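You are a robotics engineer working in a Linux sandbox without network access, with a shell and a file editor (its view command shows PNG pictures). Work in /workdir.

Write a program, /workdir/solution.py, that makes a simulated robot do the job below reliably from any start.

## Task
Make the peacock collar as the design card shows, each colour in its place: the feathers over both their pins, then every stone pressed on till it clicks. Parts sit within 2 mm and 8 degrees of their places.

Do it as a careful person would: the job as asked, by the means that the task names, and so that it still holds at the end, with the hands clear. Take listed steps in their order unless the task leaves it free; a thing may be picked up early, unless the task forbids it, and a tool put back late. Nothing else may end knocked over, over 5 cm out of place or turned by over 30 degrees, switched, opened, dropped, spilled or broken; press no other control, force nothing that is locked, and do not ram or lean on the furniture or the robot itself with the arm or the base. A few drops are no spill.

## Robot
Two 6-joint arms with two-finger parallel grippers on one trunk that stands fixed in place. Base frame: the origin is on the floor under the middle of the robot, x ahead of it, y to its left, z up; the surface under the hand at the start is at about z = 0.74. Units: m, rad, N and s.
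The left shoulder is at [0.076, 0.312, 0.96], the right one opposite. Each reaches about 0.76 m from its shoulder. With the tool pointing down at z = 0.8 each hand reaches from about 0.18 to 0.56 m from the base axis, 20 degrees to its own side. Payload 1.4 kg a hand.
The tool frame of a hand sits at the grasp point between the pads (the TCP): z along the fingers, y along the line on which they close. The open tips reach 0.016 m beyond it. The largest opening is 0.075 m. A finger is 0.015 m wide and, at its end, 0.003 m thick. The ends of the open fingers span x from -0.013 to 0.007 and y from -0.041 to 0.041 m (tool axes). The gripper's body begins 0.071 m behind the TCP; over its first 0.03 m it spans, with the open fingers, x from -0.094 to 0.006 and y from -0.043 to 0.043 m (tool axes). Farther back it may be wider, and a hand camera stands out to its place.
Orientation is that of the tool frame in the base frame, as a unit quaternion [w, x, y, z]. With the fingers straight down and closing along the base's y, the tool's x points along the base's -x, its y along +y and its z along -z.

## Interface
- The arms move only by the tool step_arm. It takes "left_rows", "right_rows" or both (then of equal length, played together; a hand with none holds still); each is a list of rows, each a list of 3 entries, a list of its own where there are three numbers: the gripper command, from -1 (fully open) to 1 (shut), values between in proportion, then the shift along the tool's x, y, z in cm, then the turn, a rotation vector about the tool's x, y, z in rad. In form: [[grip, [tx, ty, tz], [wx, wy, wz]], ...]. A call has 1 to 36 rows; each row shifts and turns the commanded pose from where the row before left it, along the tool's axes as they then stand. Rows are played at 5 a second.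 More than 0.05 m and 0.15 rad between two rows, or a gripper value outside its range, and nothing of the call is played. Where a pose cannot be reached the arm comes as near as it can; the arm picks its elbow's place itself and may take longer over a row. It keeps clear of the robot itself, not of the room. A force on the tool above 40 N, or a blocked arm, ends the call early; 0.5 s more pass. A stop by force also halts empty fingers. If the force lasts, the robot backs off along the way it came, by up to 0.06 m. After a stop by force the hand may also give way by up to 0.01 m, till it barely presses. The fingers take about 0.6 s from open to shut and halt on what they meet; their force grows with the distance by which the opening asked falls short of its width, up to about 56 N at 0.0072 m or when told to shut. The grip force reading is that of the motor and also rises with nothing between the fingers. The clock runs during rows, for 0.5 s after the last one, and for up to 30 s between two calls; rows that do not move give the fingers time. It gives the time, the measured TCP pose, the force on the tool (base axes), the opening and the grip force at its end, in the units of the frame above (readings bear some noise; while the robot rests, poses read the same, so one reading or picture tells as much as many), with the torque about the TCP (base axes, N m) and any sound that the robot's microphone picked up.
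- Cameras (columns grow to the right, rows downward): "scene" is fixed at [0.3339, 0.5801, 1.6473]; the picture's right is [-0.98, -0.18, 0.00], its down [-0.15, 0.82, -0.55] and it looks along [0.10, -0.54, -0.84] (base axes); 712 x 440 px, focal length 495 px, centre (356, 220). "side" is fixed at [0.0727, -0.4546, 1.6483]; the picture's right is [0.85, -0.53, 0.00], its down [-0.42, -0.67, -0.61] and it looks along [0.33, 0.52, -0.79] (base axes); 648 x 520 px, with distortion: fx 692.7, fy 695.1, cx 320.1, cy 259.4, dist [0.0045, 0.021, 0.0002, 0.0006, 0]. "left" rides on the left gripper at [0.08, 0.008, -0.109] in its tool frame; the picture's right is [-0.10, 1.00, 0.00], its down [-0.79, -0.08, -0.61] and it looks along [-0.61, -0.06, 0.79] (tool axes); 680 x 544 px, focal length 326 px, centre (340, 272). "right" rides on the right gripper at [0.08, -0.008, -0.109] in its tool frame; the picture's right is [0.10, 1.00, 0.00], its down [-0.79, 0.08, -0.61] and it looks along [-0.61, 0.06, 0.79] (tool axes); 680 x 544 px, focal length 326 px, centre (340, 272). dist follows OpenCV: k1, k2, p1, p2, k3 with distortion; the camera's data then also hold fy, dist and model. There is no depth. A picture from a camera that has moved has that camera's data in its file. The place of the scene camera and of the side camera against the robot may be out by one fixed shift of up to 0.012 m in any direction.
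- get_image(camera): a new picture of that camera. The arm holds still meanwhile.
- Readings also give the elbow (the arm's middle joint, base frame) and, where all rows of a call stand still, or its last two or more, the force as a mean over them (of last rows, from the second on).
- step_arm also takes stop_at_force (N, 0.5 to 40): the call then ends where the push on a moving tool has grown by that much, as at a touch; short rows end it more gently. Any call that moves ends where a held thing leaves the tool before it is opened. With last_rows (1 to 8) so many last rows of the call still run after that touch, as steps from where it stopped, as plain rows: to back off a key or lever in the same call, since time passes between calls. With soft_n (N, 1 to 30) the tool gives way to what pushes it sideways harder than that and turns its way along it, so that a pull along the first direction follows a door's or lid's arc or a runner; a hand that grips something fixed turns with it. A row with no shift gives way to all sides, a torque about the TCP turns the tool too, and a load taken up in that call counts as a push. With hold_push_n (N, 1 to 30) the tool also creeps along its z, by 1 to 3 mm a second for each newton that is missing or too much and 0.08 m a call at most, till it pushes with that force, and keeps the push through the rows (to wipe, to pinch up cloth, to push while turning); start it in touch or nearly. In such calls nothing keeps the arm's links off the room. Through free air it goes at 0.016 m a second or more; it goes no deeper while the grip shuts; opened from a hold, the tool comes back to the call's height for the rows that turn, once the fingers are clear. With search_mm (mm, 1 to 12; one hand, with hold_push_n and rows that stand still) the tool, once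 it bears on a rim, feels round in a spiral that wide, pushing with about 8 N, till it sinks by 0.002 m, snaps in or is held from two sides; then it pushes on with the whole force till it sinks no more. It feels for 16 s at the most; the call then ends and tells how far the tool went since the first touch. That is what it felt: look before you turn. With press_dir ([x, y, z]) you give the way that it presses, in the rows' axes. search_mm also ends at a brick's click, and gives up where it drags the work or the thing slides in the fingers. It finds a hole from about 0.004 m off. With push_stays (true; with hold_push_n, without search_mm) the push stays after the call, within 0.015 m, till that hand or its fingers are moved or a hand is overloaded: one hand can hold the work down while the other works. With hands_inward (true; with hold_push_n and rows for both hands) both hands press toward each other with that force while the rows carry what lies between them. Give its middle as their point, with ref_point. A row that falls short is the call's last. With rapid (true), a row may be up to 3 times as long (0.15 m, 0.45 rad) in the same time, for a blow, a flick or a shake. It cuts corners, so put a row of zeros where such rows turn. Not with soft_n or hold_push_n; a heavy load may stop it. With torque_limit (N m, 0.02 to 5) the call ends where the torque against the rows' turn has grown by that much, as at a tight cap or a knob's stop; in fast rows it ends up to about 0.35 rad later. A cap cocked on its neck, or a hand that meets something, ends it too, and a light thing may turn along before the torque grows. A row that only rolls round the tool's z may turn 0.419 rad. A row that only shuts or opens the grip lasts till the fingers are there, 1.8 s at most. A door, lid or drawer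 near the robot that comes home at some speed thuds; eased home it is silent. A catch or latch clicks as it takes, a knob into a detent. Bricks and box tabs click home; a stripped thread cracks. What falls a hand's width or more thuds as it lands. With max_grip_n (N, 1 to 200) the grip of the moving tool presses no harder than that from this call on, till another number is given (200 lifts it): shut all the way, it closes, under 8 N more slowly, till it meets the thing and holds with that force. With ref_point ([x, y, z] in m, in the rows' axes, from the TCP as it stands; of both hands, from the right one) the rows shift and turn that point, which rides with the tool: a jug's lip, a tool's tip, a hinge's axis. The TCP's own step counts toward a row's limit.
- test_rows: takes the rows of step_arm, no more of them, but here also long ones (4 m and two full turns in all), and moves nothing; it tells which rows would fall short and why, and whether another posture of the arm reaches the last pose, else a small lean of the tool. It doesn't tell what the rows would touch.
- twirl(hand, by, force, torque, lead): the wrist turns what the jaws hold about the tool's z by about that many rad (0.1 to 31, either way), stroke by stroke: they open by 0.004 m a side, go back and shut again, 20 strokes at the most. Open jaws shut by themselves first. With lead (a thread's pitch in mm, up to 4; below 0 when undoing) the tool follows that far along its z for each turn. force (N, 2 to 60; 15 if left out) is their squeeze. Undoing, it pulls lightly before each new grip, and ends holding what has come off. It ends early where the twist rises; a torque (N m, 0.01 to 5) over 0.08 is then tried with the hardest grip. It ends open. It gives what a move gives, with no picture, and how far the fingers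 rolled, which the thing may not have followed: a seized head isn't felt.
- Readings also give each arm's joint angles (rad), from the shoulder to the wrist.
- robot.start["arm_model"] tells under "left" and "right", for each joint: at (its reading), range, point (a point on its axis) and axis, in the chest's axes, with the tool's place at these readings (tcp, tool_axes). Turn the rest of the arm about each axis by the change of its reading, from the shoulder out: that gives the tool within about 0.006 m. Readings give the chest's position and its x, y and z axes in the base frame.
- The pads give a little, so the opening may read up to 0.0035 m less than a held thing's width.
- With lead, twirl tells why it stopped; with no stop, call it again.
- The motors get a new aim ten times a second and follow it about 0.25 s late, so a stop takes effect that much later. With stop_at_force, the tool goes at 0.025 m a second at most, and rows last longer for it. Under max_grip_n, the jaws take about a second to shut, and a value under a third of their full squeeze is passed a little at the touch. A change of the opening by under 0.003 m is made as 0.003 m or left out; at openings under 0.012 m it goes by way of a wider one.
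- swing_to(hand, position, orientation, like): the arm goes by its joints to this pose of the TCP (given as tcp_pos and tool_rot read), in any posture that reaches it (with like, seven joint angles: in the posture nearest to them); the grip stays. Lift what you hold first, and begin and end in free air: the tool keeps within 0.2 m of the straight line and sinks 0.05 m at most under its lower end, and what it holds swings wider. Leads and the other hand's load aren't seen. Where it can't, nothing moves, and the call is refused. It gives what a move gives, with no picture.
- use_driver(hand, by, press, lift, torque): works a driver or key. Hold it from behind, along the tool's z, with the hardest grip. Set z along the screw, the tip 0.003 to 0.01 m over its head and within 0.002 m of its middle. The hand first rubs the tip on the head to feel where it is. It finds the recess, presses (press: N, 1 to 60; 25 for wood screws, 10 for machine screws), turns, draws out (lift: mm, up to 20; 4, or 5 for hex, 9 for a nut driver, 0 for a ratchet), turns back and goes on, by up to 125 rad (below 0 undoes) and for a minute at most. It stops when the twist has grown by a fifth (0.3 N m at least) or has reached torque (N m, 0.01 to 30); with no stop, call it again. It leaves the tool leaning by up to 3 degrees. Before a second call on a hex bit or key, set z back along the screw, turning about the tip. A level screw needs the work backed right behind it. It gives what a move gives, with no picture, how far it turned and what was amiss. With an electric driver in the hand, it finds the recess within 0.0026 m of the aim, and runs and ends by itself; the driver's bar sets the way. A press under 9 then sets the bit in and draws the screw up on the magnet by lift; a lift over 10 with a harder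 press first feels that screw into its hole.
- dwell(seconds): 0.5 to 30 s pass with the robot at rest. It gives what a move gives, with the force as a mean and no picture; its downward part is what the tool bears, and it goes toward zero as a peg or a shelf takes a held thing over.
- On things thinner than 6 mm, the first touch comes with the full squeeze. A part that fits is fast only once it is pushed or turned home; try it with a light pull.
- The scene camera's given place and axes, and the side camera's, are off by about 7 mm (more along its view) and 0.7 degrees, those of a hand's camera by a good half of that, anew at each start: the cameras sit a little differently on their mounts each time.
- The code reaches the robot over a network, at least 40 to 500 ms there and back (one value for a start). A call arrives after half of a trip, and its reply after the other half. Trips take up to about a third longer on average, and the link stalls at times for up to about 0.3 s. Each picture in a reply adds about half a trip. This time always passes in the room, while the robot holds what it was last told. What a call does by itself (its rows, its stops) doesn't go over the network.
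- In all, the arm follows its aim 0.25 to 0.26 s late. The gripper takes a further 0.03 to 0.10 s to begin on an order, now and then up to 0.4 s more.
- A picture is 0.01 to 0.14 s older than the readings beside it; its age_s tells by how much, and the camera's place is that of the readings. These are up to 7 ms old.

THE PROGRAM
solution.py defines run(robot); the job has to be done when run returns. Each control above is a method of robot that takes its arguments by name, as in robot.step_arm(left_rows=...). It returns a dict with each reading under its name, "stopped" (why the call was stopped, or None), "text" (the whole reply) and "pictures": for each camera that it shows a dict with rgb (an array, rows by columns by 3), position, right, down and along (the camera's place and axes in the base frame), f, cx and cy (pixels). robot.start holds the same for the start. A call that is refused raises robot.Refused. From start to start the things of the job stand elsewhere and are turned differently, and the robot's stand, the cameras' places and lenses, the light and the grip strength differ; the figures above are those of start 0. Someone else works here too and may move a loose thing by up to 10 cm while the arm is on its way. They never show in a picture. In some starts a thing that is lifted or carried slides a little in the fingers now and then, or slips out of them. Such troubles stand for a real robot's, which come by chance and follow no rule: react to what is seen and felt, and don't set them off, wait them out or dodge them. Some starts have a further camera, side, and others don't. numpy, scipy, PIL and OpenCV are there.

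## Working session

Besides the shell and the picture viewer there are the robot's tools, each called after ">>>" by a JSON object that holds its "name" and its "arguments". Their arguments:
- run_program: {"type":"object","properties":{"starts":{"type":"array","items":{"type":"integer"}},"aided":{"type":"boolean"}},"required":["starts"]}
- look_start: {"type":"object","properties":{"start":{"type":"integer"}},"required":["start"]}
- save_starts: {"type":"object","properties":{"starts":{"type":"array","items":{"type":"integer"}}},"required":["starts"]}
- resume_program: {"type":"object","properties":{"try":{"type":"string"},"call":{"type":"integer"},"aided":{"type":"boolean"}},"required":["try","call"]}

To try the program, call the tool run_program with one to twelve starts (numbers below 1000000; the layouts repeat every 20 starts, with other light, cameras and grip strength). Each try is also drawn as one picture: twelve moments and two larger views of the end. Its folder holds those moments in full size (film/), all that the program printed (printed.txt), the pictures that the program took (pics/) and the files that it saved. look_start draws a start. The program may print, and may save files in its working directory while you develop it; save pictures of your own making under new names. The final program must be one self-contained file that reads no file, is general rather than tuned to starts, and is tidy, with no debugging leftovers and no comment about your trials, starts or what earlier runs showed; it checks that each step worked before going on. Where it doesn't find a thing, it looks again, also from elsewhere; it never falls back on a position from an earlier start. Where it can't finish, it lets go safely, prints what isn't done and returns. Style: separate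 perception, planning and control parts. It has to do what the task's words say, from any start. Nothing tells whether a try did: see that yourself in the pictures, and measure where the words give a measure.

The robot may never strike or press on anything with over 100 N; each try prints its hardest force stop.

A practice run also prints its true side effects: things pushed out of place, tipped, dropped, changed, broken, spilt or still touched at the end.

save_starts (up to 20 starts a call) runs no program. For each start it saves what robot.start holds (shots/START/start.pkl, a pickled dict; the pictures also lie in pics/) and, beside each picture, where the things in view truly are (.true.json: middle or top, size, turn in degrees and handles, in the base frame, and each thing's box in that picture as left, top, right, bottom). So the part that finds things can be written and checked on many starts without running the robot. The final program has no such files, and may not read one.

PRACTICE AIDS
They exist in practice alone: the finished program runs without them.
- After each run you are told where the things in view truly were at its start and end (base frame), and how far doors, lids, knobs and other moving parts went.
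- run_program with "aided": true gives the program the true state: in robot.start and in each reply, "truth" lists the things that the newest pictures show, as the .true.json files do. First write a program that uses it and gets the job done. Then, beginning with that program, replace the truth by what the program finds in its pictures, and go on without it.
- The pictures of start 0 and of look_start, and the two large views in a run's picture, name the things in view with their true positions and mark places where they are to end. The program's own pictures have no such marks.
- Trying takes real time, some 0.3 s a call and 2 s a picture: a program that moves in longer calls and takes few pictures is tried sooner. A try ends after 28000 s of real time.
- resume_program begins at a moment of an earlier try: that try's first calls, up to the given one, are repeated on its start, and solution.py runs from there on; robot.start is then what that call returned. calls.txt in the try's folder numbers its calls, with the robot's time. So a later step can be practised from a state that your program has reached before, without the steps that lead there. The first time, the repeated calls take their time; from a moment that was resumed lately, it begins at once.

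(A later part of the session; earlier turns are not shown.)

```bash
cd /workdir && cat src/c_model.py src/d_plan.py src/e_control.py
```

```text
# ---- where the hand truly is -------------------------------------------------------------

SHOULDER, ELBOW = 1, 2  # their places among the six joints


class Chain:
    """An arm's six joints as the robot's own model gives them."""
    JOINTS = [0, 1, 3, 4, 5, 6]

    def __init__(self, start, hand):
        model = start["arm_model"][hand]
        chest = pose(start["chest position"], nearest_rotation(np.transpose(start["chest axes"])))
        self.start, self.limits, points, axes = (
            np.array(model[key])[self.JOINTS] for key in ("at", "range", "point", "axis"))
        self.points, self.axes = apply(chest, points), unit(axes) @ chest[:3, :3].T
        self.tool = chest @ pose(model["tcp"], nearest_rotation(np.transpose(model["tool_axes"])))

    def forward(self, angles):
        """The tool's pose, and how it shifts and turns with each joint."""
        frame, axes, points = np.eye(4), [], []
        for point, axis, turn in zip(self.points, self.axes, angles - self.start):
            axes.append(frame[:3, :3] @ axis)
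            points.append(apply(frame, point))
            turned = rotation(axis * turn)
            frame = frame @ pose(point - turned @ point, turned)
        frame = frame @ self.tool
        return frame, np.c_[np.cross(axes, frame[:3, 3] - np.array(points)), axes].T


class Calibration:
    """Learns from the hand camera how an arm differs from its readings: a Kalman filter over the
    joints' offsets and sag, the camera's mount, the collar's place, and the play that is new in
    each picture."""
    OFFSET, SAG, MOUNT, COLLAR = slice(0, 6), slice(6, 12), slice(12, 18), slice(18, 22)
    PLAY, SHIFT = slice(22, 28), slice(28, 31)
    SPREAD = np.r_[[0.03] * 6, [0.05] * 6, [0.7 * MM] * 3, [0.3 * DEG] * 3, 0.1, 0.1, 2 * MM, 1,
                   [0.0015] * 6, [0.4 * MM] * 3]
    DRIFT = np.r_[[0.0002] * 6, [0] * 12, 0.3 * MM, 0.3 * MM, 0, 0.002, [0] * 9]
    HAND_MASS_AT = np.array([-0.044, 0, -0.12])

    def __init__(self, chain, mount):
        self.chain, self.mount = chain, mount
        self.state = np.zeros(len(self.SPREAD))
        self.state[self.COLLAR][2] = COLLAR_Z
        self.covariance = np.diag(self.SPREAD ** 2)

    @property
    def collar(self):
        return self._collar(self.state)

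    @property
    def rest_height(self):
        return self.state[self.COLLAR][2] + REST_Z - COLLAR_Z

    def _collar(self, state):
        return level_pose(state[self.COLLAR][:3], state[self.COLLAR][3])

    def _tool(self, angles, state):
        frame, slopes = self.chain.forward(angles)
        load = slopes[2] + np.cross(slopes[3:].T, frame[:3, :3] @ self.HAND_MASS_AT)[:, 2]
        frame, slopes = self.chain.forward(
            angles + state[self.OFFSET] + state[self.PLAY] - state[self.SAG] * load)
        mount = pose(state[self.MOUNT][:3], state[self.MOUNT][3:])
        return shifted(frame @ mount, state[self.SHIFT]), slopes

    def tool(self, angles):
        return self._tool(angles, self.state)[0]

    def solve(self, target, near, margin=0.04):
        """The readings at which the tool truly is at this pose; None if out of reach."""
        angles = np.array(near)
        low, high = self.chain.limits.T
        for _ in range(30):
            frame, slopes = self._tool(angles, self.state)
            step = np.linalg.solve(slopes, difference(target, frame))
            angles += step * min(1, 0.4 / max(abs(step).max(), 1e-9))
            angles[ELBOW] = max(angles[ELBOW], 0.42)  # keeps it bent the same way
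            if abs(step).max() < 1e-4:
                return angles if np.all((angles > low + margin) & (angles < high - margin)) else None
        return None

    def _forget(self, indices, values):
        self.state[indices] = values
        self.covariance[indices] = self.covariance[:, indices] = 0
        self.covariance[indices, indices] = self.SPREAD[indices] ** 2

    def restart_collar(self, collar):
        """Takes the collar to be somewhere near this pose, whatever was known before."""
        self._forget(self.COLLAR.start + np.array([0, 1, 3]), (*collar[:2, 3], yaw_of(collar)))

    def learn(self, angles, collar, resting):
        """Takes in one picture: the collar's fit, and (kind, fit) of parts that lie on rests."""
        def doubt(fit, shift, turn):
            return (4 * np.linalg.inv(fit.information + 1e-3 * np.eye(6))
                    + np.diag([shift ** 2] * 3 + [turn ** 2] * 3))

        def misses(state):
            camera = self._tool(angles, state)[0] @ self.mount
            rows = [difference(inverse(self._collar(state)) @ camera @ collar.seen,
                               np.eye(4))] if collar else []
            for _, fit in resting:
                part = camera @ fit.seen
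                rows.append([part[2, 3] - state[self.COLLAR][2] - REST_Z + COLLAR_Z, *part[2, 1::-1]])
            return np.concatenate(rows)

        doubts = [doubt(collar, 0.1 * MM, 0.05 * DEG)] if collar else []
        for kind, fit in resting:
            least = (0.4 * MM, 0.2 * DEG) if kind.is_feather else (1.2 * MM, 1)
            doubts.append(np.diag(np.diag(doubt(fit, *least))[2:5]))
        if not doubts:
            return
        self._forget(np.arange(self.PLAY.start, self.SHIFT.stop), 0)
        prior, covariance = self.state, self.covariance + np.diag(self.DRIFT ** 2)
        for _ in range(4):
            here = misses(self.state)
            slopes = np.transpose([(misses(self.state + step) - here) / 1e-6
                                   for step in 1e-6 * np.eye(len(prior))])
            gain = covariance @ slopes.T @ np.linalg.inv(
                slopes @ covariance @ slopes.T + block_diag(*doubts))
            before, self.state = self.state, prior - gain @ (here + slopes @ (prior - self.state))
            if abs(self.state - before).max() < 0.005:
                break
        covariance = covariance - gain @ slopes @ covariance
        self.covariance = (covariance + covariance.T) / 2


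# ======================================================================================
# Planning
# ======================================================================================

CARRY_Z = 0.787     # a carried part's underside, clear of the studs and of stones on them
CLEAR_Z = 0.812     # the empty hand's tool point
MOST_BEND = 2.5     # rad; an elbow bent further brings the hand against the robot's body
SLOT_TRIES = 10


class Unreachable(Exception):
    pass


@dataclass(eq=False)
class Slot:
    """A place on the collar and what the card shows there."""
    name: str
    kind: Kind
    place: np.ndarray       # in the collar's frame
    stud: float             # how far its stud stands up
    filled: bool = False
    fastened: bool = False  # a stone has clicked here
    tries: int = 0

    def __str__(self):
        return f"{self.kind} on {self.name}"


@dataclass(eq=False)
class Part:
    """A loose part, as last seen."""
    kind: Kind
    pose: np.ndarray
    astray: bool = False    # it has fallen, and may lean on something


@dataclass
class Bench:
    """What is known of the work: the collar's slots and the loose parts."""
    slots: list = field(default_factory=list)
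    stock: list = field(default_factory=list)
    strayed: set = field(default_factory=set)  # the kinds of which one may be off its rest

    def seated(self):
        return [(slot.kind, slot.place) for slot in self.slots if slot.filled]

    def waiting(self, name):
        return [slot for slot in self.slots if slot.kind.name == name and not slot.filled]

    def forget(self, frame):
        """Strikes from the stock what lay at this place."""
        self.stock = [part for part in self.stock if distance_from(frame, part.pose) > 20 * MM]

    def update(self, parts):
        for part in parts:
            self.forget(part.pose)
        self.stock += parts


def slots_of(design):
    rays = [(f"ray {k + 1}", level_pose(STUD_RADIUS * spokes(angle), angle + np.pi))
            for k, angle in enumerate(RAY_ANGLES)]
    places = [(name, place, STUD_HEIGHT) for name, place in rays]
    places += [(name, shifted(place, FEATHER_HEIGHT * UP), STUD_HEIGHT - FEATHER_HEIGHT)
               for name, place in rays]
    places += [(f"the band's {side} stud", pose(BAND_STUD_RADIUS * spokes(angle)), BAND_STUD_HEIGHT)
               for side, angle in zip(HANDS, BAND_STUD_ANGLES)]
    return [Slot(name, kind, place, stud) for kind, (name, place, stud) in zip(design, places)]


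def match(slots, parts, collar):
    """Pairs of a slot and a part of its kind, with the shortest ways in all."""
    ways = np.array([[np.linalg.norm((collar @ slot.place - part.pose)[:3, 3]) ** 2
                      + 100 * (part.kind != slot.kind) for part in parts] for slot in slots])
    pairs = zip(*linear_sum_assignment(ways.reshape(len(slots), len(parts))))
    return [(slots[i], parts[j]) for i, j in pairs if slots[i].kind == parts[j].kind]


def is_on_form(frame, collar):
    return distance_from(collar, frame) < FORM_RADIUS


def is_astray(frame, collar):
    """Whether a part at this pose lies neither on a rest nor flat on the form."""
    on_rest = (distance_from(collar, frame) > RAY_END + 30 * MM
               and abs(frame[2, 3] - collar[2, 3] + COLLAR_Z - REST_Z) < 3.5 * MM)
    return tilt_of(frame) > 6 * DEG or not (on_rest or is_on_form(frame, collar))


def form_spot(part, collar):
    """Where on the form a part is laid down between two grips."""
    x = -0.01 if part.kind.is_feather else -0.03
    return level_pose(apply(collar, (x, 0, 0)), yaw_of(part.pose))


def tool_axes(yaw, pitch):
    """Fingers down and leaning forward by `pitch`, with the camera looking along `yaw`."""
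    return rotation((0, 0, yaw)) @ rotation((0, -pitch, 0)) @ np.diag([-1.0, 1, -1])


def grasp_pose(kind, pitch):
    """The tool in the part's frame. A feather is taken where it is widest; a stone so high on
    its rim that the fingers stay off what lies below it, also when the collar gives."""
    middle = (FEATHER_WAIST, 0, 0) if kind.is_feather else (0, 0, 2.9 * MM)
    corner = middle + np.array([6.5 * pitch - 5, 0, 11 * max(-pitch, 0)]) * MM
    axes = tool_axes(0, pitch)
    return pose(corner - axes @ (FINGER_FRONT, 0, FINGER_END), axes)


def facing(calibration, kind, frame):
    """A level frame to work in, as low as the part's lower edge. A round stone's is turned away
    from the arm's shoulder."""
    x, y, _ = frame[:3, 0] if kind.is_feather else frame[:3, 3] - calibration.chain.points[0]
    dip = kind.width / 2 * np.sin(tilt_of(frame))
    return level_pose(frame[:3, 3] - dip * UP, np.arctan2(y, x))


def elbow_bend(calibration, target):
    """How far the elbow is still bent at this pose and above it; 0 if out of reach."""
    bends = []
    for height in (0, 0.045):
        angles = calibration.solve(shifted(target, height * UP), calibration.chain.start, 0.08)
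        bends.append(0 if angles is None or angles[ELBOW] > MOST_BEND else angles[ELBOW])
    return min(bends)


def leans(least, most, wish):
    return sorted(np.arange(least, most + 0.01, 0.05), key=lambda pitch: abs(pitch - wish))


def plan_grasp(calibration, kind, frames, wish, offset=pose()):
    """A grasp with which the arm reaches a part in all these frames, leaning about as wished;
    None if there is none."""
    for bend, least, most in ((0.95, 0.1, 0.55), (0.75, 0.1, 0.65), (0.6, 0.1, 0.7), (0.6, -0.2, 0.05)):
        for pitch in leans(least, most, wish):
            grasp = offset @ grasp_pose(kind, pitch)
            if all(elbow_bend(calibration, facing(calibration, kind, frame) @ grasp) > bend
                   for frame in frames):
                return grasp
    return None


def rescue_grasp(calibration, part, tries):
    """A grasp that brings a fallen part to the form. A stone is taken lower than usual, and from
    another side each time, as a rim may be in the way. Near the collar the fingers stay above
    it, lest they catch it."""
    kind, collar = part.kind, calibration.collar
    rise, turns = (0, [0]) if kind.is_feather else (-2 * MM, (0, 75, -75, 40, -40))
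    if distance_from(collar, part.pose) < RAY_END + kind.width:
        rise += max(0, collar[2, 3] + 2 * MM - facing(calibration, kind, part.pose)[2, 3])
    frames = part.pose, form_spot(part, collar)
    grasps = (plan_grasp(calibration, kind, frames, 0.1, level_pose(rise * UP, turn * DEG))
              for turn in np.roll(turns, 2 - tries))
    return next((grasp for grasp in grasps if grasp is not None), None)


def choose_grasp(calibration, part, slot):
    """Upright at first; later tries lean more, for other views of the part and the collar."""
    if part.astray:
        return rescue_grasp(calibration, part, slot.tries)
    frames = part.pose, calibration.collar @ slot.place
    return plan_grasp(calibration, part.kind, frames, 0.1 + 0.15 * (slot.tries // 2 % 3))


def viewpoint(calibration, aim, distance, yaw=0.0, pitch=0.1):
    """A pose in reach from which the camera has `aim` clear of the fingers."""
    spot = calibration.mount[:3, 3] + distance * np.array([-np.sin(0.26), 0, np.cos(0.26)])
    for lean in (*np.arange(pitch, 1.0, 0.1), pitch - 0.15, pitch - 0.3):
        axes = tool_axes(yaw, lean)
        target = pose(aim - axes @ spot, axes)
        if target[2, 3] > CLEAR_Z and elbow_bend(calibration, target) > 0.8:
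            return target
    raise Unreachable(f"no view of {np.round(aim, 2)}")


# ======================================================================================
# Control
# ======================================================================================

PRESS_FORCES = (12, 18, 24, 30, 36)  # N, the steps in which a stone is pressed


class GiveUp(Exception):
    """The job cannot go on."""


class Interrupted(Exception):
    """A move ended early: the hand met something or lost what it held."""


class Arm:
    """One arm with its gripper and camera.

    The joints trail their commands by their friction. So each joint is commanded ahead by its
    lag, and each move ends with a run-up that has all joints going a known way."""
    LAG = np.array([3.5, 16, 7.5, 13, 7, 6]) * 1e-3
    RUN_UP = np.array([12, 8, 8, 12, 18, 18]) * 1e-3
    STIFFNESS = np.array([80, 80, 80, 10, 10, 10])  # N m / rad
    UPRIGHT_JOINTS = [0, 4, 5]                       # those that a descent hardly turns

    def __init__(self, robot, hand):
        self.robot, self.hand, self.reply = robot, hand, robot.start
        self.other = None               # the other arm
        self.side = 1 if hand == "left" else -1
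        self.chain = Chain(robot.start, hand)
        self.command, self.opening = self.chain.start.copy(), FULL_OPENING
        self.aim = self.chain.tool      # the pose that the rows played so far add up to
        self.heading = np.ones(6)
        self.lags = {1: self.LAG.copy(), -1: self.LAG.copy()}
        self.landings = {1: np.zeros(6), -1: np.zeros(6)}  # how often each lag was measured
        self.clicked = False
        self.calibration = None
        self.gains = np.ones(3)         # the camera's white balance

    # ---- readings ----

    @property
    def angles(self):
        return np.array(self.reply[f"{self.hand}_joint angles"])[Chain.JOINTS]

    @property
    def width(self):
        return self.reply[f"{self.hand}_gripper_width"]

    @property
    def push(self):
        return np.linalg.norm(self.reply[f"{self.hand}_ft_force"])

    @property
    def tool(self):
        return self.calibration.tool(self.angles)

    @property
    def camera(self):
        return self.tool @ self.calibration.mount

    @property
    def is_empty(self):
        return self.width < 5 * MM

    def snapshot(self):
        return Picture(self.robot.get_image(camera=self.hand)["pictures"][self.hand], self.gains)

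    def look(self):
        picture = self.snapshot()
        picture.camera = self.camera
        picture.hidden = picture.covered(
            gripper_outlines(picture, self.calibration.mount, self.width))
        return picture

    def measure_camera(self):
        """Finds how the hand camera is mounted, from the fingers in its picture."""
        picture = Picture(self.robot.start["pictures"][self.hand])
        for _ in range(4):
            mount = measure_mount(picture, self.chain.forward(self.angles)[0], self.width)
            if mount is not None:
                self.calibration = Calibration(self.chain, mount)
                return
            self.play([self.command - (0.15, 0, 0, 0, 0, 0)] * 3)  # outward, for another background
            picture = self.snapshot()
        raise GiveUp(f"the {self.hand} camera does not show its fingers clearly")

    # ---- paths ----

    def solve(self, target, near):
        angles = self.calibration.solve(target, near)
        if angles is None:
            raise Unreachable(f"the {self.hand} hand does not reach {target[:3, 3].round(3)}")
        return angles

    def line(self, begin, target, step=0.03):
        """A joint path that takes the tool straight from the readings `begin` to a pose."""
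        frame, path = self.calibration.tool(begin), [begin]
        change = difference(target, frame)
        count = 1 + int(max(np.linalg.norm(change[:3]) / step, np.linalg.norm(change[3:]) / 0.12))
        for part in np.linspace(0, 1, count + 1)[1:]:
            path.append(self.solve(pose(frame[:3, 3] + part * change[:3],
                                        rotation(part * change[3:]) @ frame[:3, :3]), path[-1]))
        return path[1:]

    def rise(self, height, step):
        """A joint path straight up; at the edge of its reach the arm turns at the shoulder."""
        try:
            return self.line(self.angles, shifted(self.tool, height * UP), step)
        except Unreachable:
            lever = self.chain.forward(self.angles)[1][2, SHOULDER]
            return [self.angles + np.eye(6)[SHOULDER] * height / lever]

    def crossing(self, begin, target):
        """Like a line; where that would leave the arm's reach, the joints go evenly instead."""
        try:
            return self.line(begin, target)
        except Unreachable:
            end = self.solve(target, begin)
            path = np.linspace(begin, end, 2 + int(abs(end - begin).max() / 0.08))[1:]
            lowest = min(self.calibration.tool(begin)[2, 3], target[2, 3], CLEAR_Z)
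            if min(self.calibration.tool(angles)[2, 3] for angles in path) < lowest - 4 * MM:
                raise
            return list(path)

    def landing(self, target, height):
        """A joint path with a run-up, then straight down onto a pose from this far above it."""
        above = self.solve(shifted(target, height * UP), self.angles)
        path = np.array([above] + self.line(above, target, step=0.008))
        path[:, self.UPRIGHT_JOINTS] = path[-1, self.UPRIGHT_JOINTS]
        heading = np.where(path[-1] < path[0], -1, 1)
        return [path[0] - heading * (self.RUN_UP + 2e-3), path[0] - heading * self.RUN_UP, *path]

    # ---- moves ----

    def play(self, commands):
        """Plays joint commands as rows of the tool."""
        grip = float(np.clip(1 - 2 * self.opening / FULL_OPENING, -1, 1))
        rows = []
        for command in commands:
            change = difference(self.chain.forward(command)[0], self.aim)
            count = 1 + int(max(np.linalg.norm(change[:3]) / 0.044, np.linalg.norm(change[3:]) / 0.135))
            for angles in np.linspace(self.command, command, count + 1)[1:]:
                step = difference(inverse(self.aim) @ self.chain.forward(angles)[0], np.eye(4))
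                shift, turn = (100 * step[:3]).round(2), step[3:].round(3)  # as fine as rows go
                rows.append([grip, shift.tolist(), turn.tolist()])
                self.aim = self.aim @ pose(shift / 100, turn)
            self.command = command
        for first in range(0, len(rows), 36):
            self.reply = self.robot.step_arm(**{f"{self.hand}_rows": rows[first:first + 36]})
            for sound in re.findall("snap|click|pop", str(self.reply.get("heard"))):
                self.clicked = sound != "pop"
            if self.reply.get("heard"): note("  HEARD", self.reply["heard"])  # dev
            if self.reply["stopped"] or "out of reach" in self.reply["text"]:
                reason = self.reply["stopped"]
                note("STOP", self.reply["stopped"], self.reply["text"][:60], self.reply["text"][-300:])  # dev
                self.synchronise(self.reply)
                self.other.synchronise(self.reply)
                raise Interrupted(reason) if reason else Unreachable("a pose is out of reach")

    def synchronise(self, reply):
        """After a call of either arm was cut short: commands this one to where it is."""
        self.reply = reply
        self.command = self.angles
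        self.aim = self.chain.forward(self.command)[0]
        x, y, z, w = Rotation.from_matrix(self.aim[:3, :3]).as_quat().tolist()
        with contextlib.suppress(self.robot.Refused):  # then the stop itself has done so
            self.reply = self.robot.swing_to(
                hand=self.hand, position=self.aim[:3, 3].tolist(), orientation=[w, x, y, z],
                like=np.insert(self.command, 2, 0).tolist())

    def lag(self):
        return np.where(self.heading > 0, self.lags[1], -self.lags[-1])

    def follow(self, path):
        """Takes the joints' readings along this path."""
        commands, before = [], self.angles
        for angles in path:
            self.heading = np.where(abs(angles - before) > 1e-3, np.sign(angles - before), self.heading)
            commands.append(angles + self.lag())
            before = angles
        self.play(commands + commands[-1:])

    def move(self, target, clearance=0.0, height=0.012, touching=False):
        """Goes to a pose from above; on the way there the tool stays over `clearance`."""
        landing = self.landing(target, height)
        path, here, there = [self.angles], self.tool, self.calibration.tool(landing[0])
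        level = max(there[2, 3], clearance)
        rise = min(level, CLEAR_Z + 0.02) - here[2, 3]
        if rise > 3 * MM:
            path += self.rise(rise, step=0.015)
        path += self.crossing(path[-1], shifted(there, (level - there[2, 3]) * UP))
        if level > there[2, 3] + 3 * MM:
            path += self.line(path[-1], there, step=0.02)
        self.follow(path[1:-1] + landing)
        note("  move", self.hand, "dq", (self.angles - landing[-1]) * 1e3, "dx", difference(self.tool, target)[:3] * 1e3, "lag", self.lag() * 1e3, "F", round(self.push, 1))  # dev
        keep(dq=self.angles - landing[-1], q=landing[-1], lag=self.lag(), touching=touching, hand=self.hand, travel=landing[-1] - landing[2])  # dev
        if not touching and self.push < 2.5:
            self.learn_lags()

    def learn_lags(self):
        trailing = self.heading * (self.command - self.angles)
        for sign, lags in self.lags.items():
            self.landings[sign] += self.heading == sign
            gain = (self.heading == sign) / np.minimum(2 + self.landings[sign], 8)
            lags += gain * np.clip(trailing - lags, -0.008, 0.008)

    def lift(self, height):
        self.follow(self.rise(height, step=0.01))

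    def set_fingers(self, opening):
        """First takes the strain out of the joints, or the fingers' jolt would let them slip."""
        self.play([self.angles])
        self.opening = opening
        self.play([self.command])

    def press(self, forces):
        """Pushes straight down, harder step by step, till something clicks."""
        angles, resting = self.angles, self.command
        lever = -self.chain.forward(angles)[1][2]
        for force in forces:
            if self.clicked or self.push > PRESS_FORCES[-1] - 2:
                break
            command = angles + force * lever / self.STIFFNESS
            self.play([(self.command + command) / 2, command, command])
            note("  press", force, self.reply[f"{self.hand}_ft_force"], (self.angles - angles) * 1e3, difference(self.tool, self.calibration.tool(angles))[:3] * 1e3)  # dev
        self.play(np.linspace(self.command, resting, 6)[1:])  # gently, lest the hand spring up

    def park(self):
        self.opening = FULL_OPENING
        self.move(pose((0.22, 0.47 * self.side, 0.95), tool_axes(0.6 * self.side, 0.1)), CLEAR_Z)
```

```bash
cd /workdir && cat src/f_job.py tmp/dev.py
```

```text
# ======================================================================================
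# The job
# ======================================================================================

LANDINGS = 4  # how often a part is brought down on its stud before both are measured anew


class Scout:
    """Looks around with one arm's camera, and keeps what is known up to date."""

    def __init__(self, arm, bench):
        self.arm, self.bench = arm, bench
        self.calibration = arm.calibration

    def view(self, aim, distance, yaw=0.0, pitch=0.1):
        self.arm.move(viewpoint(self.calibration, np.asarray(aim), distance, yaw, pitch), CLEAR_Z)
        return self.arm.look()

    def seat(self, slot):
        """The slot's pose, as this arm knows it."""
        return facing(self.calibration, slot.kind, self.calibration.collar @ slot.place)

    def learn(self, picture, collar=None, parts=()):
        """Corrects the arm's calibration, and with it the picture's pose."""
        camera = self.calibration.collar @ inverse(collar.seen) if collar else picture.camera
        resting = [(kind, fit) for kind, fit in parts
                   if abs((camera @ fit.seen)[2, 3] - self.calibration.rest_height) < 4 * MM
                   and tilt_of(camera @ fit.seen) < 2 * DEG and fit.seen[2, 3] < 0.4]
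        self.calibration.learn(self.arm.angles, collar, resting)
        picture.camera = self.arm.camera

    # ---- the collar and the card ----

    def see_collar(self, picture, rough=False):
        """The collar's fit, if it is about where it was."""
        collar, seated = self.calibration.collar, self.bench.seated()
        fit = fit_collar(picture, inverse(picture.camera) @ collar, seated, rough)
        if fit is None and rough:
            fit = search_collar(picture, collar[:2, 3], (0.04, 0.04), seated)
        if fit is None:
            note("  no collar")  # dev
            return None
        change = difference(picture.camera @ fit.seen, collar)
        note("  collar", round(fit.share, 2), fit.count, rel(collar, picture.camera @ fit.seen))  # dev
        shift, turn = (40 * MM, 8 * DEG) if rough else (8 * MM, 2 * DEG)
        near = np.linalg.norm(change[:3]) < shift and np.linalg.norm(change[3:]) < turn
        return fit if near else None

    def track_collar(self, picture):
        """Learns from the collar in this picture, which may have moved; gives its fit or None."""
        fit = self.see_collar(picture) or self.see_collar(picture, rough=True)
        if fit:
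            change = difference(picture.camera @ fit.seen, self.calibration.collar)
            if np.linalg.norm(change[:2]) > 4 * MM or abs(change[5]) > DEG:
                self.calibration.restart_collar(picture.camera @ fit.seen)
            self.learn(picture, fit)
        return fit

    def find_collar(self):
        side = self.arm.side
        for x, y in ((0.43, 0), (0.36, 0.06 * side), (0.5, 0), (0.43, -0.08 * side)):
            picture = self.view((x, y, COLLAR_Z), 0.33, -0.2 * side)
            fit = search_collar(picture, (0.45, 0), (0.2, 0.22), self.bench.seated())
            if fit:
                self.calibration.restart_collar(picture.camera @ fit.seen)
                self.learn(picture, fit)
                felt = picture.board_colour(fit.seen)
                if felt is not None:
                    self.arm.gains = self.arm.gains * balance(felt, FELT_GREY)
                note("found collar", self.arm.hand, fit.share, fit.count, rel(np.eye(4), self.calibration.collar), self.arm.gains * 100)  # dev
                return
        raise GiveUp("the collar is not to be found")

    def calibrate(self):
        """Looks at the collar from several sides."""
        self.find_collar()
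        side = self.arm.side
        for aim, distance, yaw, pitch in (((-0.03, 0, 0), 0.25, 0, 0.45),
                                          ((-0.02, 0.04 * side, 0), 0.21, -1.1 * side, 0.1),
                                          ((-0.05, 0, 0), 0.2, 0.1 * side, 0.1)):
            with contextlib.suppress(Unreachable):
                picture = self.view(apply(self.calibration.collar, aim), distance, yaw, pitch)
                if fit := self.see_collar(picture, rough=True):
                    self.learn(picture, fit)
                else:
                    self.find_collar()

    def read_card(self):
        x, y = self.calibration.collar[:2, 3]
        side = self.arm.side
        for ahead, aside, height, pitch in ((-0.05, 0.05, 1.03, 0.9), (-0.09, 0, 1.03, 0.95),
                                            (-0.05, 0.1, 1.07, 0.8), (-0.12, -0.03, 1.0, 1.05)):
            with contextlib.suppress(Unreachable):
                self.arm.move(pose((x + ahead, y + aside * side, height),
                                   tool_axes(-2.5 * aside * side, pitch)), CLEAR_Z)
                design = read_design(self.arm.look())
                note("card", design and [str(k) for k in design])  # dev
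                if design:
                    return design
        raise GiveUp("the design card cannot be read")

    # ---- loose parts ----

    def is_seated(self, picture, kind, where):
        """Whether this is one of the parts that are already on the collar."""
        seats = [self.seat(slot)[:3, 3] for slot in self.bench.slots
                 if (slot.filled or slot.fastened) and slot.kind.colour == kind.colour]
        return any(np.linalg.norm(at_height(picture.camera, where, seat[2])[:3, 3] - seat) < 10 * MM
                   for seat in seats)

    def part_at(self, picture, kind, fit):
        """A stone's size in a picture tells its height less well than what it must lie on."""
        where, collar = picture.camera @ fit.seen, self.calibration.collar
        astray = kind in self.bench.strayed and is_astray(where, collar)
        if not (astray or kind.is_feather):
            height = collar[2, 3] if is_on_form(where, collar) else self.calibration.rest_height
            where = pose(at_height(picture.camera, where, height)[:3, 3])
        return Part(kind, where, astray)

    def note_parts(self, picture, middle, half_size, collar=None):
        """Brings the stock up to date with what lies in this part of the table."""
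        camera = self.calibration.collar @ inverse(collar.seen) if collar else picture.camera
        picture.camera = camera
        found = [(kind, fit) for kind, fit in find_parts(picture, middle[:2], half_size)
                 if not self.is_seated(picture, kind, camera @ fit.seen)]
        self.learn(picture, collar, found)
        parts = [self.part_at(picture, kind, fit) for kind, fit in found]
        for part, (_, fit) in zip(parts, found): note("   ", part.kind, round(fit.share, 2), fit.count, rel(np.eye(4), picture.camera @ fit.seen), "ASTRAY" * bool(part.astray))  # dev
        self.bench.update(parts)
        return parts

    def survey(self, aim, distance=0.3):
        with contextlib.suppress(Unreachable):
            picture = self.view((*aim[:2], REST_Z), distance, pitch=0.15)
            self.note_parts(picture, aim, (0.2, 0.2), self.see_collar(picture, rough=True))

    def survey_side(self):
        for ahead in (0, -0.09):
            self.survey(apply(self.calibration.collar, (ahead, 0.26 * self.arm.side, 0)))

    def search(self, slots):
        """Looks over this arm's half of the table till a part for one of these slots shows."""
        for y, x in itertools.product((0.04, 0.2, 0.36, 0.5), (0.32, 0.48)):
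            self.survey((x, y * self.arm.side), 0.26)
            if match(slots, self.bench.stock, self.calibration.collar):
                return True
        return False

    # ---- parts on the collar ----

    def sits(self, picture, collar, slot):
        """Whether the picture, with this fit of the collar, shows the slot's part in its place."""
        seat = collar.seen @ slot.place
        mask, spread = None, lying_spread(2 * MM)
        if slot.kind.is_feather:
            mask = picture.covered(outline(picture, kind, collar.seen @ place)
                                   for kind, place in self.bench.seated() if not kind.is_feather)
            spread = lying_spread(3 * MM, 5 * DEG)
        fit = fit_part(picture, slot.kind, seat, spread, NARROW_REACHES, mask)
        note("  sits?", slot, fit and (round(fit.share, 2), fit.count, rel(seat, fit.seen)))  # dev
        if fit is None or not has_colours(picture, slot.kind, fit.seen, mask):
            return False
        off = inverse(seat) @ fit.seen
        if not slot.kind.is_feather:
            return np.linalg.norm(at_height(inverse(seat), off, 0.6 * MM)[:2, 3]) < 2 * MM
        holes = np.array([(0, 0, 0), (HOLE_SPACING, 0, 0)])
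        return np.all(abs(apply(off, holes) - holes) < (2 * MM, 2 * MM, 3 * MM))

    def missing(self, slots):
        """Those of these slots whose parts are not seen in place, from several sides."""
        self.arm.opening = FULL_OPENING
        for turn, distance in ((0, 0.24), (-0.5, 0.2), (0.4, 0.2), (0, 0.18)):
            if not slots:
                break
            aim = np.mean([self.seat(slot)[:3, 3] for slot in slots], 0)
            with contextlib.suppress(Unreachable):
                picture = self.view(aim, distance, turn * self.arm.side)
                if collar := self.track_collar(picture):
                    slots = [slot for slot in slots if not self.sits(picture, collar, slot)]
                else:
                    self.find_collar()
        return slots


class Setter:
    """Takes parts with one arm and sets them on the collar."""

    def __init__(self, scout):
        self.scout, self.arm, self.bench = scout, scout.arm, scout.bench
        self.calibration = scout.calibration
        self.held = None        # the part in the hand, with the pose that it was taken from
        self.gripped = self.in_hand = None  # its pose in the tool frame, at first and now

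    # ---- taking a part ----

    def approach(self, part, grasp):
        """Brings the open hand over the part; gives it as seen from there, or None."""
        frame = facing(self.calibration, part.kind, part.pose)
        self.arm.move(shifted(frame @ grasp, 0.03 * UP), CLEAR_Z)
        picture = self.arm.look()
        self.bench.forget(part.pose)
        for other in self.scout.note_parts(picture, part.pose[:3, 3], (0.12, 0.12)):
            if distance_from(part.pose, other.pose) < 12 * MM:
                return other if other.kind == part.kind else None
        fit = fit_lying(picture, part.kind, part.pose, MM)  # in the hand's shadow colours fade
        return replace(part, pose=picture.camera @ fit.seen) if fit and fit.share > 0.9 else None

    def straddle(self, part, grasp):
        """Brings the fingers down on both sides of the part; gives whether they are there."""
        arm, kind, expected = self.arm, part.kind, part.pose
        tolerance = (3, 3, 5) if part.astray else (3.5, 4, 1.3) if kind.is_feather else (2, 3, 0.9)
        for attempt in range(2 if part.astray else 6):
            arm.move(facing(self.calibration, kind, part.pose) @ grasp, height=0.018)
            picture = arm.look()
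            fit = fit_lying(picture, kind, expected, 0.7 * MM)
            if fit is None:
                note("  part gone")  # dev
                return False
            part.pose = picture.camera @ fit.seen
            miss = (inverse(facing(self.calibration, kind, part.pose)) @ arm.tool - grasp)[:3, 3]
            note("  before grip", round(fit.share, 2), fit.count, miss * 1e3, rel(expected, part.pose), "F", round(arm.push, 1))  # dev
            if np.all(abs(miss) < np.multiply(tolerance, max(1, attempt / 3) * MM)):
                return True
        return False

    def pick(self, part, slot):
        """Takes the part; gives whether that worked."""
        arm, kind = self.arm, part.kind
        arm.opening = kind.width + 18 * MM
        part = self.approach(part, choose_grasp(self.calibration, part, slot))
        grasp = choose_grasp(self.calibration, part, slot) if part else None
        if part and part.astray:  # there may be little room beside it
            arm.opening = kind.width + (11, 6)[slot.tries % 2] * MM
        if grasp is None or not self.straddle(part, grasp):
            arm.lift(0.03)
            return False
        self.bench.forget(part.pose)
        self.held = part
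        arm.set_fingers(0)
        self.in_hand = pose((inverse(arm.tool) @ part.pose)[:3, 3] * (1, 0, 1), grasp[:3, :3].T)
        self.gripped = self.in_hand
        note("  width", arm.width, arm.reply[f"{arm.hand}_gripper_force"], rel(inverse(grasp), self.in_hand), "pitch", round(tilt_of(grasp @ np.diag([1, -1, -1, 1])), 2), "elbow", arm.angles[ELBOW])  # dev
        if not -4.5 * MM < arm.width - kind.width < 0.3 * MM:  # it holds less or more than the part
            self.let_go()
            return False
        arm.lift(0.028)
        return True

    def let_go(self):
        self.arm.set_fingers(self.held.kind.width + 8 * MM)
        self.held = None
        self.arm.lift(0.028)

    def put_down(self):
        """Lays the held part down, to be taken anew: a feather on its rest, anything else on the
        form, where it settles level. A stone that has clicked would lift the collar, so it stays."""
        if self.held is None:
            return
        if not (self.arm.is_empty or self.arm.clicked):
            kind, spot = self.held.kind, self.held.pose
            if self.held.astray or not kind.is_feather:
                spot = form_spot(self.held, self.calibration.collar)
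            grasp = plan_grasp(self.calibration, kind, [spot], np.pi - tilt_of(self.gripped))
            if grasp is None:
                spot, grasp = self.held.pose, inverse(self.gripped)
            self.bench.update([Part(kind, spot)])
            with contextlib.suppress(Interrupted, Unreachable):
                self.arm.move(shifted(facing(self.calibration, kind, spot) @ grasp, -MM * UP),
                              CLEAR_Z, touching=True)
        self.let_go()

    # ---- putting it on ----

    def look_past(self):
        """Measures the held part anew, as it may have slid; gives the picture with it masked."""
        if self.arm.is_empty:
            raise Interrupted("the hand is empty")
        picture, kind, mount = self.arm.look(), self.held.kind, self.calibration.mount
        guess = self.in_hand if kind.is_feather else self.gripped
        if fit := fit_held(picture, kind, inverse(mount) @ guess):
            self.in_hand = mount @ fit.seen
        picture.hidden = picture.covered([outline(picture, kind, inverse(mount) @ self.in_hand)], 3)
        return picture

    def hover(self, slot):
        """Brings the held part over its stud and measures both there."""
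        for _ in range(2):
            frame = shifted(self.scout.seat(slot), (slot.stud + 7 * MM) * UP)
            target = frame @ inverse(self.in_hand)
            self.arm.move(target, CARRY_Z + target[2, 3] - frame[2, 3])
            if self.scout.track_collar(self.look_past()):
                return
            self.scout.find_collar()
        raise Interrupted("the collar is not clear to see")

    def land(self, slot, lead):
        """Lowers the held part onto its seat, aiming off by `lead`. Gives how it then lies
        against the seat; None if the collar is not seen."""
        seat = self.scout.seat(slot)
        self.arm.move(seat @ pose((*lead, -1.5 * MM)) @ inverse(self.in_hand),
                      height=slot.stud + 8 * MM, touching=True)
        fit = self.scout.see_collar(self.look_past())
        if fit is None:
            return None
        tool = self.calibration.collar @ inverse(self.calibration.mount @ fit.seen)
        return inverse(seat) @ tool @ self.in_hand

    def thread(self, slot, gap):
        """Puts the held part over its stud, down to this gap; gives whether that worked. The
        joints stick and slip, so a part that misses is just lifted and lowered again."""
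        self.hover(slot)
        lead = np.zeros(2)
        for landing in range(1, LANDINGS + 1):
            off = self.land(slot, lead)
            if self.arm.clicked or off is None:
                return self.arm.clicked
            note("  PART-SLOT", rel(np.eye(4), off), "lead", lead * 1e3)  # dev
            keep(off=off, kind=str(slot.kind), slot=slot.name)  # dev
            ends = apply(off, [(0, 0, 0), (HOLE_SPACING * slot.kind.is_feather, 0, 0)])
            if ends[:, 2].max() < gap and np.linalg.norm(ends[0, :2]) < 5 * MM:
                return True
            lead -= off[:2, 3] / (landing + 1)
        return False

    def place(self, slot):
        """Lays a feather on its slot, or presses a stone on; gives whether that worked."""
        is_feather = slot.kind.is_feather
        gaps = (3.2, 3.2, 3.2, 3.2) if is_feather else (2.3, 2.7, 3.1)
        threaded = not self.held.astray and any(self.thread(slot, gap * MM) for gap in gaps)
        if threaded and not is_feather:
            self.arm.press(PRESS_FORCES[:2 + slot.tries])
        if self.arm.clicked or threaded and is_feather:
            self.let_go()
            return True
        self.put_down()
        return False

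    def transfer(self, part, slot):
        """One try at filling a slot with this part."""
        arm = self.arm
        slot.tries += 1
        note("==", arm.hand, slot, "try", slot.tries, "from", part.pose[:3, 3] * 1e3)  # dev
        arm.clicked, spot = False, None
        try:
            slot.filled = self.pick(part, slot) and self.place(slot)
        except (Interrupted, Unreachable) as trouble:
            note("INTERRUPTED", trouble)  # dev
            arm.look()  # dev
            slot.filled, spot = arm.clicked, arm.tool[:3, 3]
            self.put_down()
        slot.fastened |= arm.clicked
        if not slot.filled:
            self.bench.strayed.add(part.kind)
        if spot is not None:
            self.scout.survey(spot, 0.22)
        note("   ->", slot.filled)  # dev


class Job:
    """The order of the work. One arm works at a time; the other one is parked."""

    def __init__(self, robot):
        self.robot, self.bench = robot, Bench()
        self.setters, self.setter = [], None

    def use(self, setter):
        if self.setter not in (None, setter):
            self.setter.arm.park()
        self.setter = setter
        return setter.scout

    def prepare(self):
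        arms = [Arm(self.robot, hand) for hand in HANDS]
        for arm, other in zip(arms, arms[::-1]):
            arm.other = other
            arm.measure_camera()
            self.setters.append(Setter(Scout(arm, self.bench)))
        self.setter = self.setters[0]
        for setter in self.setters[::-1]:
            scout = self.use(setter)
            scout.calibrate()
            self.bench.slots = self.bench.slots or slots_of(scout.read_card())
            scout.survey_side()

    def next_move(self, slots):
        """The setter, part and slot to go on with: first what lies on the form or astray, then
        each arm's own side."""
        collar = self.setter.calibration.collar
        moves = [(setter, part, slot) for slot, part in match(slots, self.bench.stock, collar)
                 for setter in self.setters]

        def rank(move):
            setter, part, slot = move
            on_form = is_on_form(part.pose, collar)
            where = collar @ slot.place if on_form else part.pose
            across = (where[1, 3] - collar[1, 3]) * setter.arm.side < 0
            return not on_form, not part.astray, across, setter is not self.setter

        return next(((setter, part, slot) for setter, part, slot in sorted(moves, key=rank)
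                     if choose_grasp(setter.calibration, part, slot) is not None), None)

    def fill(self, name):
        while slots := self.bench.waiting(name):
            move = self.next_move(slots)
            for setter in sorted(self.setters, key=lambda setter: setter is not self.setter):
                if move is None and self.use(setter).search(slots):
                    move = self.next_move(slots)
            if move is None:
                raise GiveUp(f"no {slots[0].kind} is to be found within reach")
            setter, part, slot = move
            if slot.tries == SLOT_TRIES:
                raise GiveUp(f"the {slot} does not go on")
            self.use(setter)
            setter.transfer(part, slot)

    def assemble(self):
        self.prepare()
        for name in ("feather", "stone"):
            while self.bench.waiting(name):
                self.fill(name)
                note("== inspect")  # dev
                for slot in self.setter.scout.missing([s for s in self.bench.slots if s.filled]):
                    slot.filled = False

    def finish(self):
        """Lets go, clears the hands and tells what is left undone."""
        if self.setter:
            for step in (self.setter.put_down, self.setter.arm.park):
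                with contextlib.suppress(Unreachable, Interrupted, self.robot.Refused):
                    step()
        undone = [str(slot) for slot in self.bench.slots if not slot.filled]
        if undone or not self.bench.slots:
            print("Not done:", ", ".join(undone) or "the whole collar")
        else:
            print("The collar is finished.")


def run(robot):
    job = Job(robot)
    try:
        job.assemble()
    except (GiveUp, Unreachable, Interrupted, robot.Refused) as trouble:
        print(f"Stopped: {trouble}.")
    job.finish()


# ---- dev ----
import pickle as _pickle, time as _time, traceback as _tb
np.set_printoptions(suppress=True, linewidth=200, precision=1)
_LOG = []
_F = None
def note(*a):
    global _F
    if _F is None: _F = open('notes.txt', 'w')
    print('[%d]' % len(_LOG), *a, file=_F, flush=True)
def keep(**k): _LOG[-1].setdefault('keep', {}).update(k)
class _Proxy:
    def __init__(s, r): s._r = r; s.start = r.start; s.Refused = r.Refused
    def __getattr__(s, n):
        f = getattr(s._r, n)
        def call(**k):
            r = f(**k); _LOG.append(dict(name=n, args=k, r={a: b for a, b in r.items() if a != 'pictures'}))
            if r.get('pictures'): _LOG[-1]['pic'] = {c: {a: b for a, b in p.items() if a != 'rgb'} for c, p in r['pictures'].items()}
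            return r
        return call
_run = run
def run(robot):
    _pickle.dump(robot.start, open('start.pkl', 'wb'))
    try: _run(_Proxy(robot))
    except Exception: note(_tb.format_exc()); print(_tb.format_exc()[-600:])
    finally: _pickle.dump(_LOG, open('log.pkl', 'wb'))
def rel(a, b):
    d = difference(inverse(a) @ b, np.eye(4)); return np.r_[d[:3] / MM, d[3:] / DEG]
```

```bash
cd /workdir && sed -n 205,280p src/b_see.py; cat tmp/n.sh; cat tmp/x33.py; cat tmp/show2.py; cat tmp/ed.py
```

```text
                 channel, **more)


# ---- the fingers -----------------------------------------------------------------------

def finger_edges(width, side):
    """A finger's inner and outer contour as the hand camera sees them, from the tip on."""
    return (np.c_[FINGER_EDGE[:, 0], np.full(len(FINGER_EDGE), side * width / 2), FINGER_EDGE[:, 1]],
            np.c_[np.full(len(FINGER_BACK), FINGER_FRONT), side * (width / 2 + FINGER_BACK[:, 0]),
                  FINGER_BACK[:, 1]])


def gripper_outlines(picture, mount, width):
    """What the gripper hides of the picture; `mount` is the camera in the tool frame."""
    shapes = [np.array([(7, -300, -57), (7, 300, -57), (7, 300, -130), (7, -300, -130)]) * MM]
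    for side in (-1, 1):
        inner, outer = finger_edges(width, side)
        shapes.append(np.r_[inner[::-1], [(FINGER_FRONT, side * width / 2, FINGER_END)], outer])
    return [picture.project(apply(inverse(mount), shape)) for shape in shapes]


def measure_mount(picture, tool, width):
    """The camera's true pose in the tool frame, from the fingers' contours; None if unclear."""
    given = inverse(tool) @ picture.camera
    points, outward, along = [], [], []
    for side in (-1, 1):
        inner, outer = finger_edges(width, side)
        corner = np.array([FINGER_FRONT, side * width / 2, FINGER_END])
        lines = [(np.r_[[corner], inner[:-1]], (0, -side, 0)), (outer[:-1], (0, side, 0)),
                 ((corner, outer[0]), (1, 0, 0))]
        for line, out in lines:
            for (a, b), part in itertools.product(zip(line, line[1:]), (0.2, 0.4, 0.6, 0.8)):
                points.append(a + part * (b - a) - given[:3, 3])
                outward.append(out)
                along.append(unit(b - a))
    marks = [Marks(np.array(points), np.array(outward), np.array(along), "dark")]
    fit = fit_shape(picture, pose(turn=given[:3, :3].T), lambda _eye: marks,
                    np.r_[[4 * MM] * 3, [0.3 * DEG] * 3], (16, 14, 12, 10, 8, 6, 5, 4, 3, 2, 2))
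    return pose(given[:3, 3]) @ inverse(fit.seen) if fit.share > 0.85 else None


# ---- feathers and stones ---------------------------------------------------------------

@dataclass(frozen=True)
class Kind:
    name: str               # "feather" or "stone"
    colour: str
    large: bool = False

    @property
    def is_feather(self):
        return self.name == "feather"

    @property
    def width(self):
        return 2 * (FEATHER_EDGES[self.large][:, 1].max() if self.is_feather else STONE_RADIUS)

    def __str__(self):
        return f"{'large ' * self.large}{self.colour} {self.name}"


def body_points(kind):
    """Points whose convex hull is the part."""
    if kind.is_feather:
        edge = np.c_[FEATHER_EDGES[kind.large], np.zeros(len(FEATHER_EDGES[kind.large]))]
        edge = np.r_[edge, edge * (1, -1, 1)]
        return np.r_[edge, edge + FEATHER_HEIGHT * UP]
    ring = spokes(np.arange(16) * np.pi / 8) * STONE_RADIUS
    return np.r_[ring, ring + BEZEL_HEIGHT * UP, 0.5 * ring + STONE_HEIGHT * UP]


def outline(picture, kind, seen):
    return cv2.convexHull(np.float32(picture.project(apply(seen, body_points(kind)))))[:, 0]


def feather_marks(kind):
#!/bin/bash
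# n.sh run start from to [nomove]
f=/workdir/runs/$1_start$2/notes.txt
awk -F'[][]' -v a=${3:-0} -v b=${4:-99999} '{if ($0 ~ /^\[[0-9]+\]/) n=$2} n>=a && n<=b' $f | sed 's/array(//g; s/np.float64//g' | { if [ -n "$5" ]; then grep -v '  move '; else cat; fi; } | cut -c1-190


import random
DROP={'on':False,'p':0.4}
class _Dropper:
    """practice: opens the fingers at some moment of a carry"""
    def __init__(s,r): s._r=r;s.start=r.start;s.Refused=r.Refused
    def __getattr__(s,n): return getattr(s._r,n)
    def step_arm(s,**k):
        if not DROP['on']: return s._r.step_arm(**k)
        DROP['on']=False
        (key,rows),=k.items();rows=[list(r) for r in rows]
        at=DROP['rng'].randrange(0,max(1,len(rows)-4))
        rows=rows[:at+2]
        for r in rows[at:]: r[0]=DROP['open']
        rows+=[[DROP['open'],[0,0,0],[0,0,0]]]*2
        s._r.step_arm(**{key:rows})
        r=dict(s._r.step_arm(**{key:[[1,[0,0,0],[0,0,0]]]}));r['stopped']=f'dropped at row {at} of {len(k[key])}';return r
class Job(Job):
    def __init__(self,robot):
        super().__init__(_Dropper(robot))
        DROP['rng']=random.Random(int(abs(robot.start['left_tcp_pos'][0])*1e4)+int(robot.start['pictures']['left']['rgb'].sum()%1000))
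        hover=Setter.hover;done=set()
        def h2(s,slot):
            if slot not in done:
                done.add(slot)
                if DROP['rng'].random()<DROP['p']: DROP['on']=True;DROP['open']=1-2*(slot.kind.width+0.012)/FULL_OPENING
            hover(s,slot)
        Setter.hover=h2
    def fill(self,name):
        while True:
            try: return super().fill(name)
            except GiveUp as e:
                note('GIVEUP',e);print('GIVEUP',e)
                w=self.bench.waiting(name)
                w=[s for s in w if s.tries==SLOT_TRIES][:1] or w
                bad=[p for p in self.bench.stock if p.astray and p.kind==w[0].kind]
                if 'collar is not' in str(e): raise
                for p in bad: BAD.append(p.pose)
                self.bench.stock=[p for p in self.bench.stock if p not in bad]
                self.bench.slots=[s for s in self.bench.slots if s not in w and not (name=='feather' and s.name in [x.name for x in w])]

BAD=[]
_upd=Bench.update
Bench.update=lambda s,parts:_upd(s,[p for p in parts if all(distance_from(p.pose,b)>0.015 for b in BAD)])
exec(open('/workdir/tmp/load.py').read())
# show2.py "run:start/n,n run:start/n" [scale cx cy H W cols]
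a=[float(x) for x in sys.argv[2:]]
S,cx,cy,H,W,cols=a+[4,345,235,55,60,3][len(a):]
ims=[]
for g in sys.argv[1].split():
    r,ns=g.split('/');L=runlog(r)
    for n in map(int,ns.split(',')):
        e=L[n-1];im=crop(Picture(shot(e)),(cx if e['h']=='left' else 680-cx,cy),int(H),S,W=int(W));im=(255*(im/255.)**0.8).astype(np.uint8);cv2.putText(im,f'{r}/{n}',(3,16),0,0.5,(0,255,255),1);ims.append(im)
grid(ims,int(cols))
def sub(f,a,b):
    f='/workdir/src/'+[x for x in __import__('os').listdir('/workdir/src') if x.startswith(f)][0]
    s=open(f).read(); assert s.count(a)==1,(f,s.count(a),a); open(f,'w').write(s.replace(a,b))
```

```bash
cd /workdir && sed -n '/^\[3[0-9]\]/,/^\[6[2-9]\]/p' runs/027_start48127/notes.txt | cut -c1-190 | head -70
```

```text
[30]     green feather 1.0 92 [474.5 302.1 753.8   0.2   0.1   2.4] 
[30]     green feather 1.0 85 [472.5 353.1 754.1   0.1   0.1   2.3] 
[30]     teal feather 1.0 92 [468.4 457.9 755.    0.2   0.3   2.3] 
[30]     blue stone 1.0 30 [387.6 301.6 753.5  -0.4   0.6  -0. ] 
[30]     purple feather 1.0 92 [470.5 407.1 754.5   0.2  -0.    2.2] 
[31]   move left dq [ 1.5 -7.3  9.2 -5.   1.3 -0.9] dx [-0.6 -0.5  1. ] lag [  4.8  12.8   7.8 -11.6   9.1   6.7] F 0.9
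[32]   before grip 1.0 92 [-0.3 -0.2  1.4] [-0.3 -0.3 -0.4 -0.   0.3 -0. ] F 0.9
[33]   move left dq [ 0.9 -6.7  9.  -6.4 -0.7  1. ] dx [-0.3 -0.6  0.7] lag [  4.6  13.7   6.8 -11.    8.9   6.8] F 1.8
[34]   before grip 1.0 92 [-0.6 -0.6  0.3] [-0.1 -0.4  0.  -0.1  0.2 -0. ] F 1.8
[36]   width 0.0256 52.7 [ 0.5  0.  -0.2  0.   0.   0. ] pitch 0.1 elbow 1.457
[38]   move left dq [-2.  -0.1 -0.8  2.1  0.1 -5.9] dx [0.3 0.8 0.2] lag [  4.5  14.6   5.8 -10.2   9.    6.6] F 0.5
[39]   held (1.0, 92, array([0.2, 0.1, 0. , 0.3, 0.3, 0.6])) (1.0, 92, array([0.2, 0.1, 0. , 0.3, 0.4, 0.6]))
[39]   collar 0.98 81 [ 1.3 -0.7  0.7 -0.5  0.3  0.1]
[40]   move left dq [ -2.6 -22.5 -14.2  37.    3.4   2.8] dx [ 0.9  1.3 11.1] lag [  4.8  14.6   5.9 -10.4   9.    7.4] F 6.0
[41]   held (1.0, 92, array([ 0. , -0. ,  0. , -0.2, -0.3,  0.1])) (1.0, 92, array([ 0. , -0. , -0. , -0.2, -0.3,  0.1]))
[41]   collar 0.94 68 [-0.1  0.  -0.2 -0.4  0.2  0.1]
[41]   PART-SLOT [-1.2  1.2 10.5  0.1  0.3  0.2] lead [0. 0.]
[42]   move left dq [-0.4  0.2 -4.   5.5 -1.7 -0.9] dx [ 0.2 -0.2  0.7] lag [  4.8  14.6   5.9 -10.4   9.    7.4] F 2.2
[43]   held (0.98, 90, array([ 0.1, -0. ,  0. , -0.1, -0.6,  0. ])) (0.98, 90, array([ 0.1, -0. , -0. , -0.1, -0.6,  0. ]))
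[43]   no collar
[44]   move left dq [2.3 0.  0.6 1.5 0.9 4.4] dx [-0.9 -0.5 -0.1] lag [  4.8  14.6   5.9 -10.4   9.    7.4] F 0.5
[45]   held (1.0, 92, array([ 0. ,  0. , -0. ,  0.1,  0. , -0.1])) (1.0, 92, array([ 0. ,  0. , -0.1,  0.1,  0. , -0.1]))
[45]   collar 0.95 80 [-1.6 -0.6 -0.2 -0.3  0.2  0.8]
[46]   move left dq [ 3.4 -7.   7.7 -4.4  4.9  4.4] dx [-0.9 -0.2  1.1] lag [  4.5  14.6   5.8 -10.6   8.9   6.8] F 1.4
[47]   held (0.98, 90, array([-0.1,  0. ,  0.1, -0. , -0.2, -0. ])) (0.98, 90, array([-0.1,  0. ,  0.2, -0. , -0.2, -0. ]))
[47]   no collar
[48]   move left dq [ 3.5  1.3  0.6  0.5 -2.6 -1.5] dx [-1.  -1.4 -0.6] lag [  4.5  14.6   5.8 -10.6   8.9   6.8] F 1.1
[49]   held (1.0, 92, array([ 0. , -0. ,  0. , -0.1, -0.1,  0. ])) (1.0, 92, array([ 0. , -0. ,  0. , -0.1, -0.1,  0. ]))
[49]   collar 0.98 81 [-0.4 -0.6 -1.2 -0.3  0.3  0.7]
[50]   move left dq [  4.4 -23.9 -11.3  33.5   6.3   8.7] dx [ 0.1 -0.8 11.1] lag [  4.   14.4   5.8 -10.7   9.2   7. ] F 7.2
[51]   held (1.0, 92, array([ 0. ,  0. , -0. ,  0.2,  0. , -0.1])) (1.0, 92, array([ 0. ,  0. , -0. ,  0.2,  0. , -0.1]))
[51]   collar 0.96 68 [ 0.7 -0.   0.9 -0.5 -0.3  0.5]
[51]   PART-SLOT [ 0.8  0.5  9.5  0.1  0.8 -0.3] lead [0. 0.]
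[52]   move left dq [ 0.9 -3.9  2.8  0.5  0.8  0. ] dx [-0.5 -0.   0.9] lag [  4.   14.4   5.8 -10.7   9.2   7. ] F 1.9
[53]   held (0.97, 89, array([ 0. ,  0. ,  0. , -0. , -0.5,  0.1])) (0.97, 89, array([ 0. ,  0. ,  0. , -0. , -0.5,  0.1]))
[53]   no collar
[54]   move left dq [-0.8 -1.7 -0.6  0.4  1.4 -1.2] dx [0.6 0.4 0.8] lag [  4.   14.4   5.8 -10.7   9.2   7. ] F 1.1
[55]   held (1.0, 92, array([ 0. , -0. , -0. , -0.1,  0. , -0. ])) (1.0, 92, array([ 0. , -0. , -0. , -0.1,  0. , -0. ]))
[55]   collar 0.96 79 [ 0.4  0.2  0.5 -0.3 -0.2  0.7]
[56]   move left dq [-1.1 -2.5 -5.5  9.6  0.8  2.1] dx [0.3 0.4 2. ] lag [  4.1  14.6   5.8 -10.7   9.    7.2] F 1.3
[57]   held (1.0, 92, array([-0.1,  0. ,  0.2, -0. , -0.4, -0. ])) (1.0, 92, array([-0.1,  0. ,  0.2,  0. , -0.4, -0. ]))
[57]   no collar
[58]   move left dq [ 2.1 -4.3  5.  -6.4  1.5 -0.7] dx [ 0.7 -0.5  0.6] lag [  4.1  14.6   5.8 -10.7   9.    7.2] F 0.6
[61]    -> False
[61] == left purple feather on ray 1 try 2 from [470.4 406.7 754.5]
[62]   move left dq [3.1 0.9 1.8 1.  3.5 0.8] dx [-0.8 -1.  -0.8] lag [  4.1  14.6   5.8 -10.7   9.    7.2] F 1.8
```

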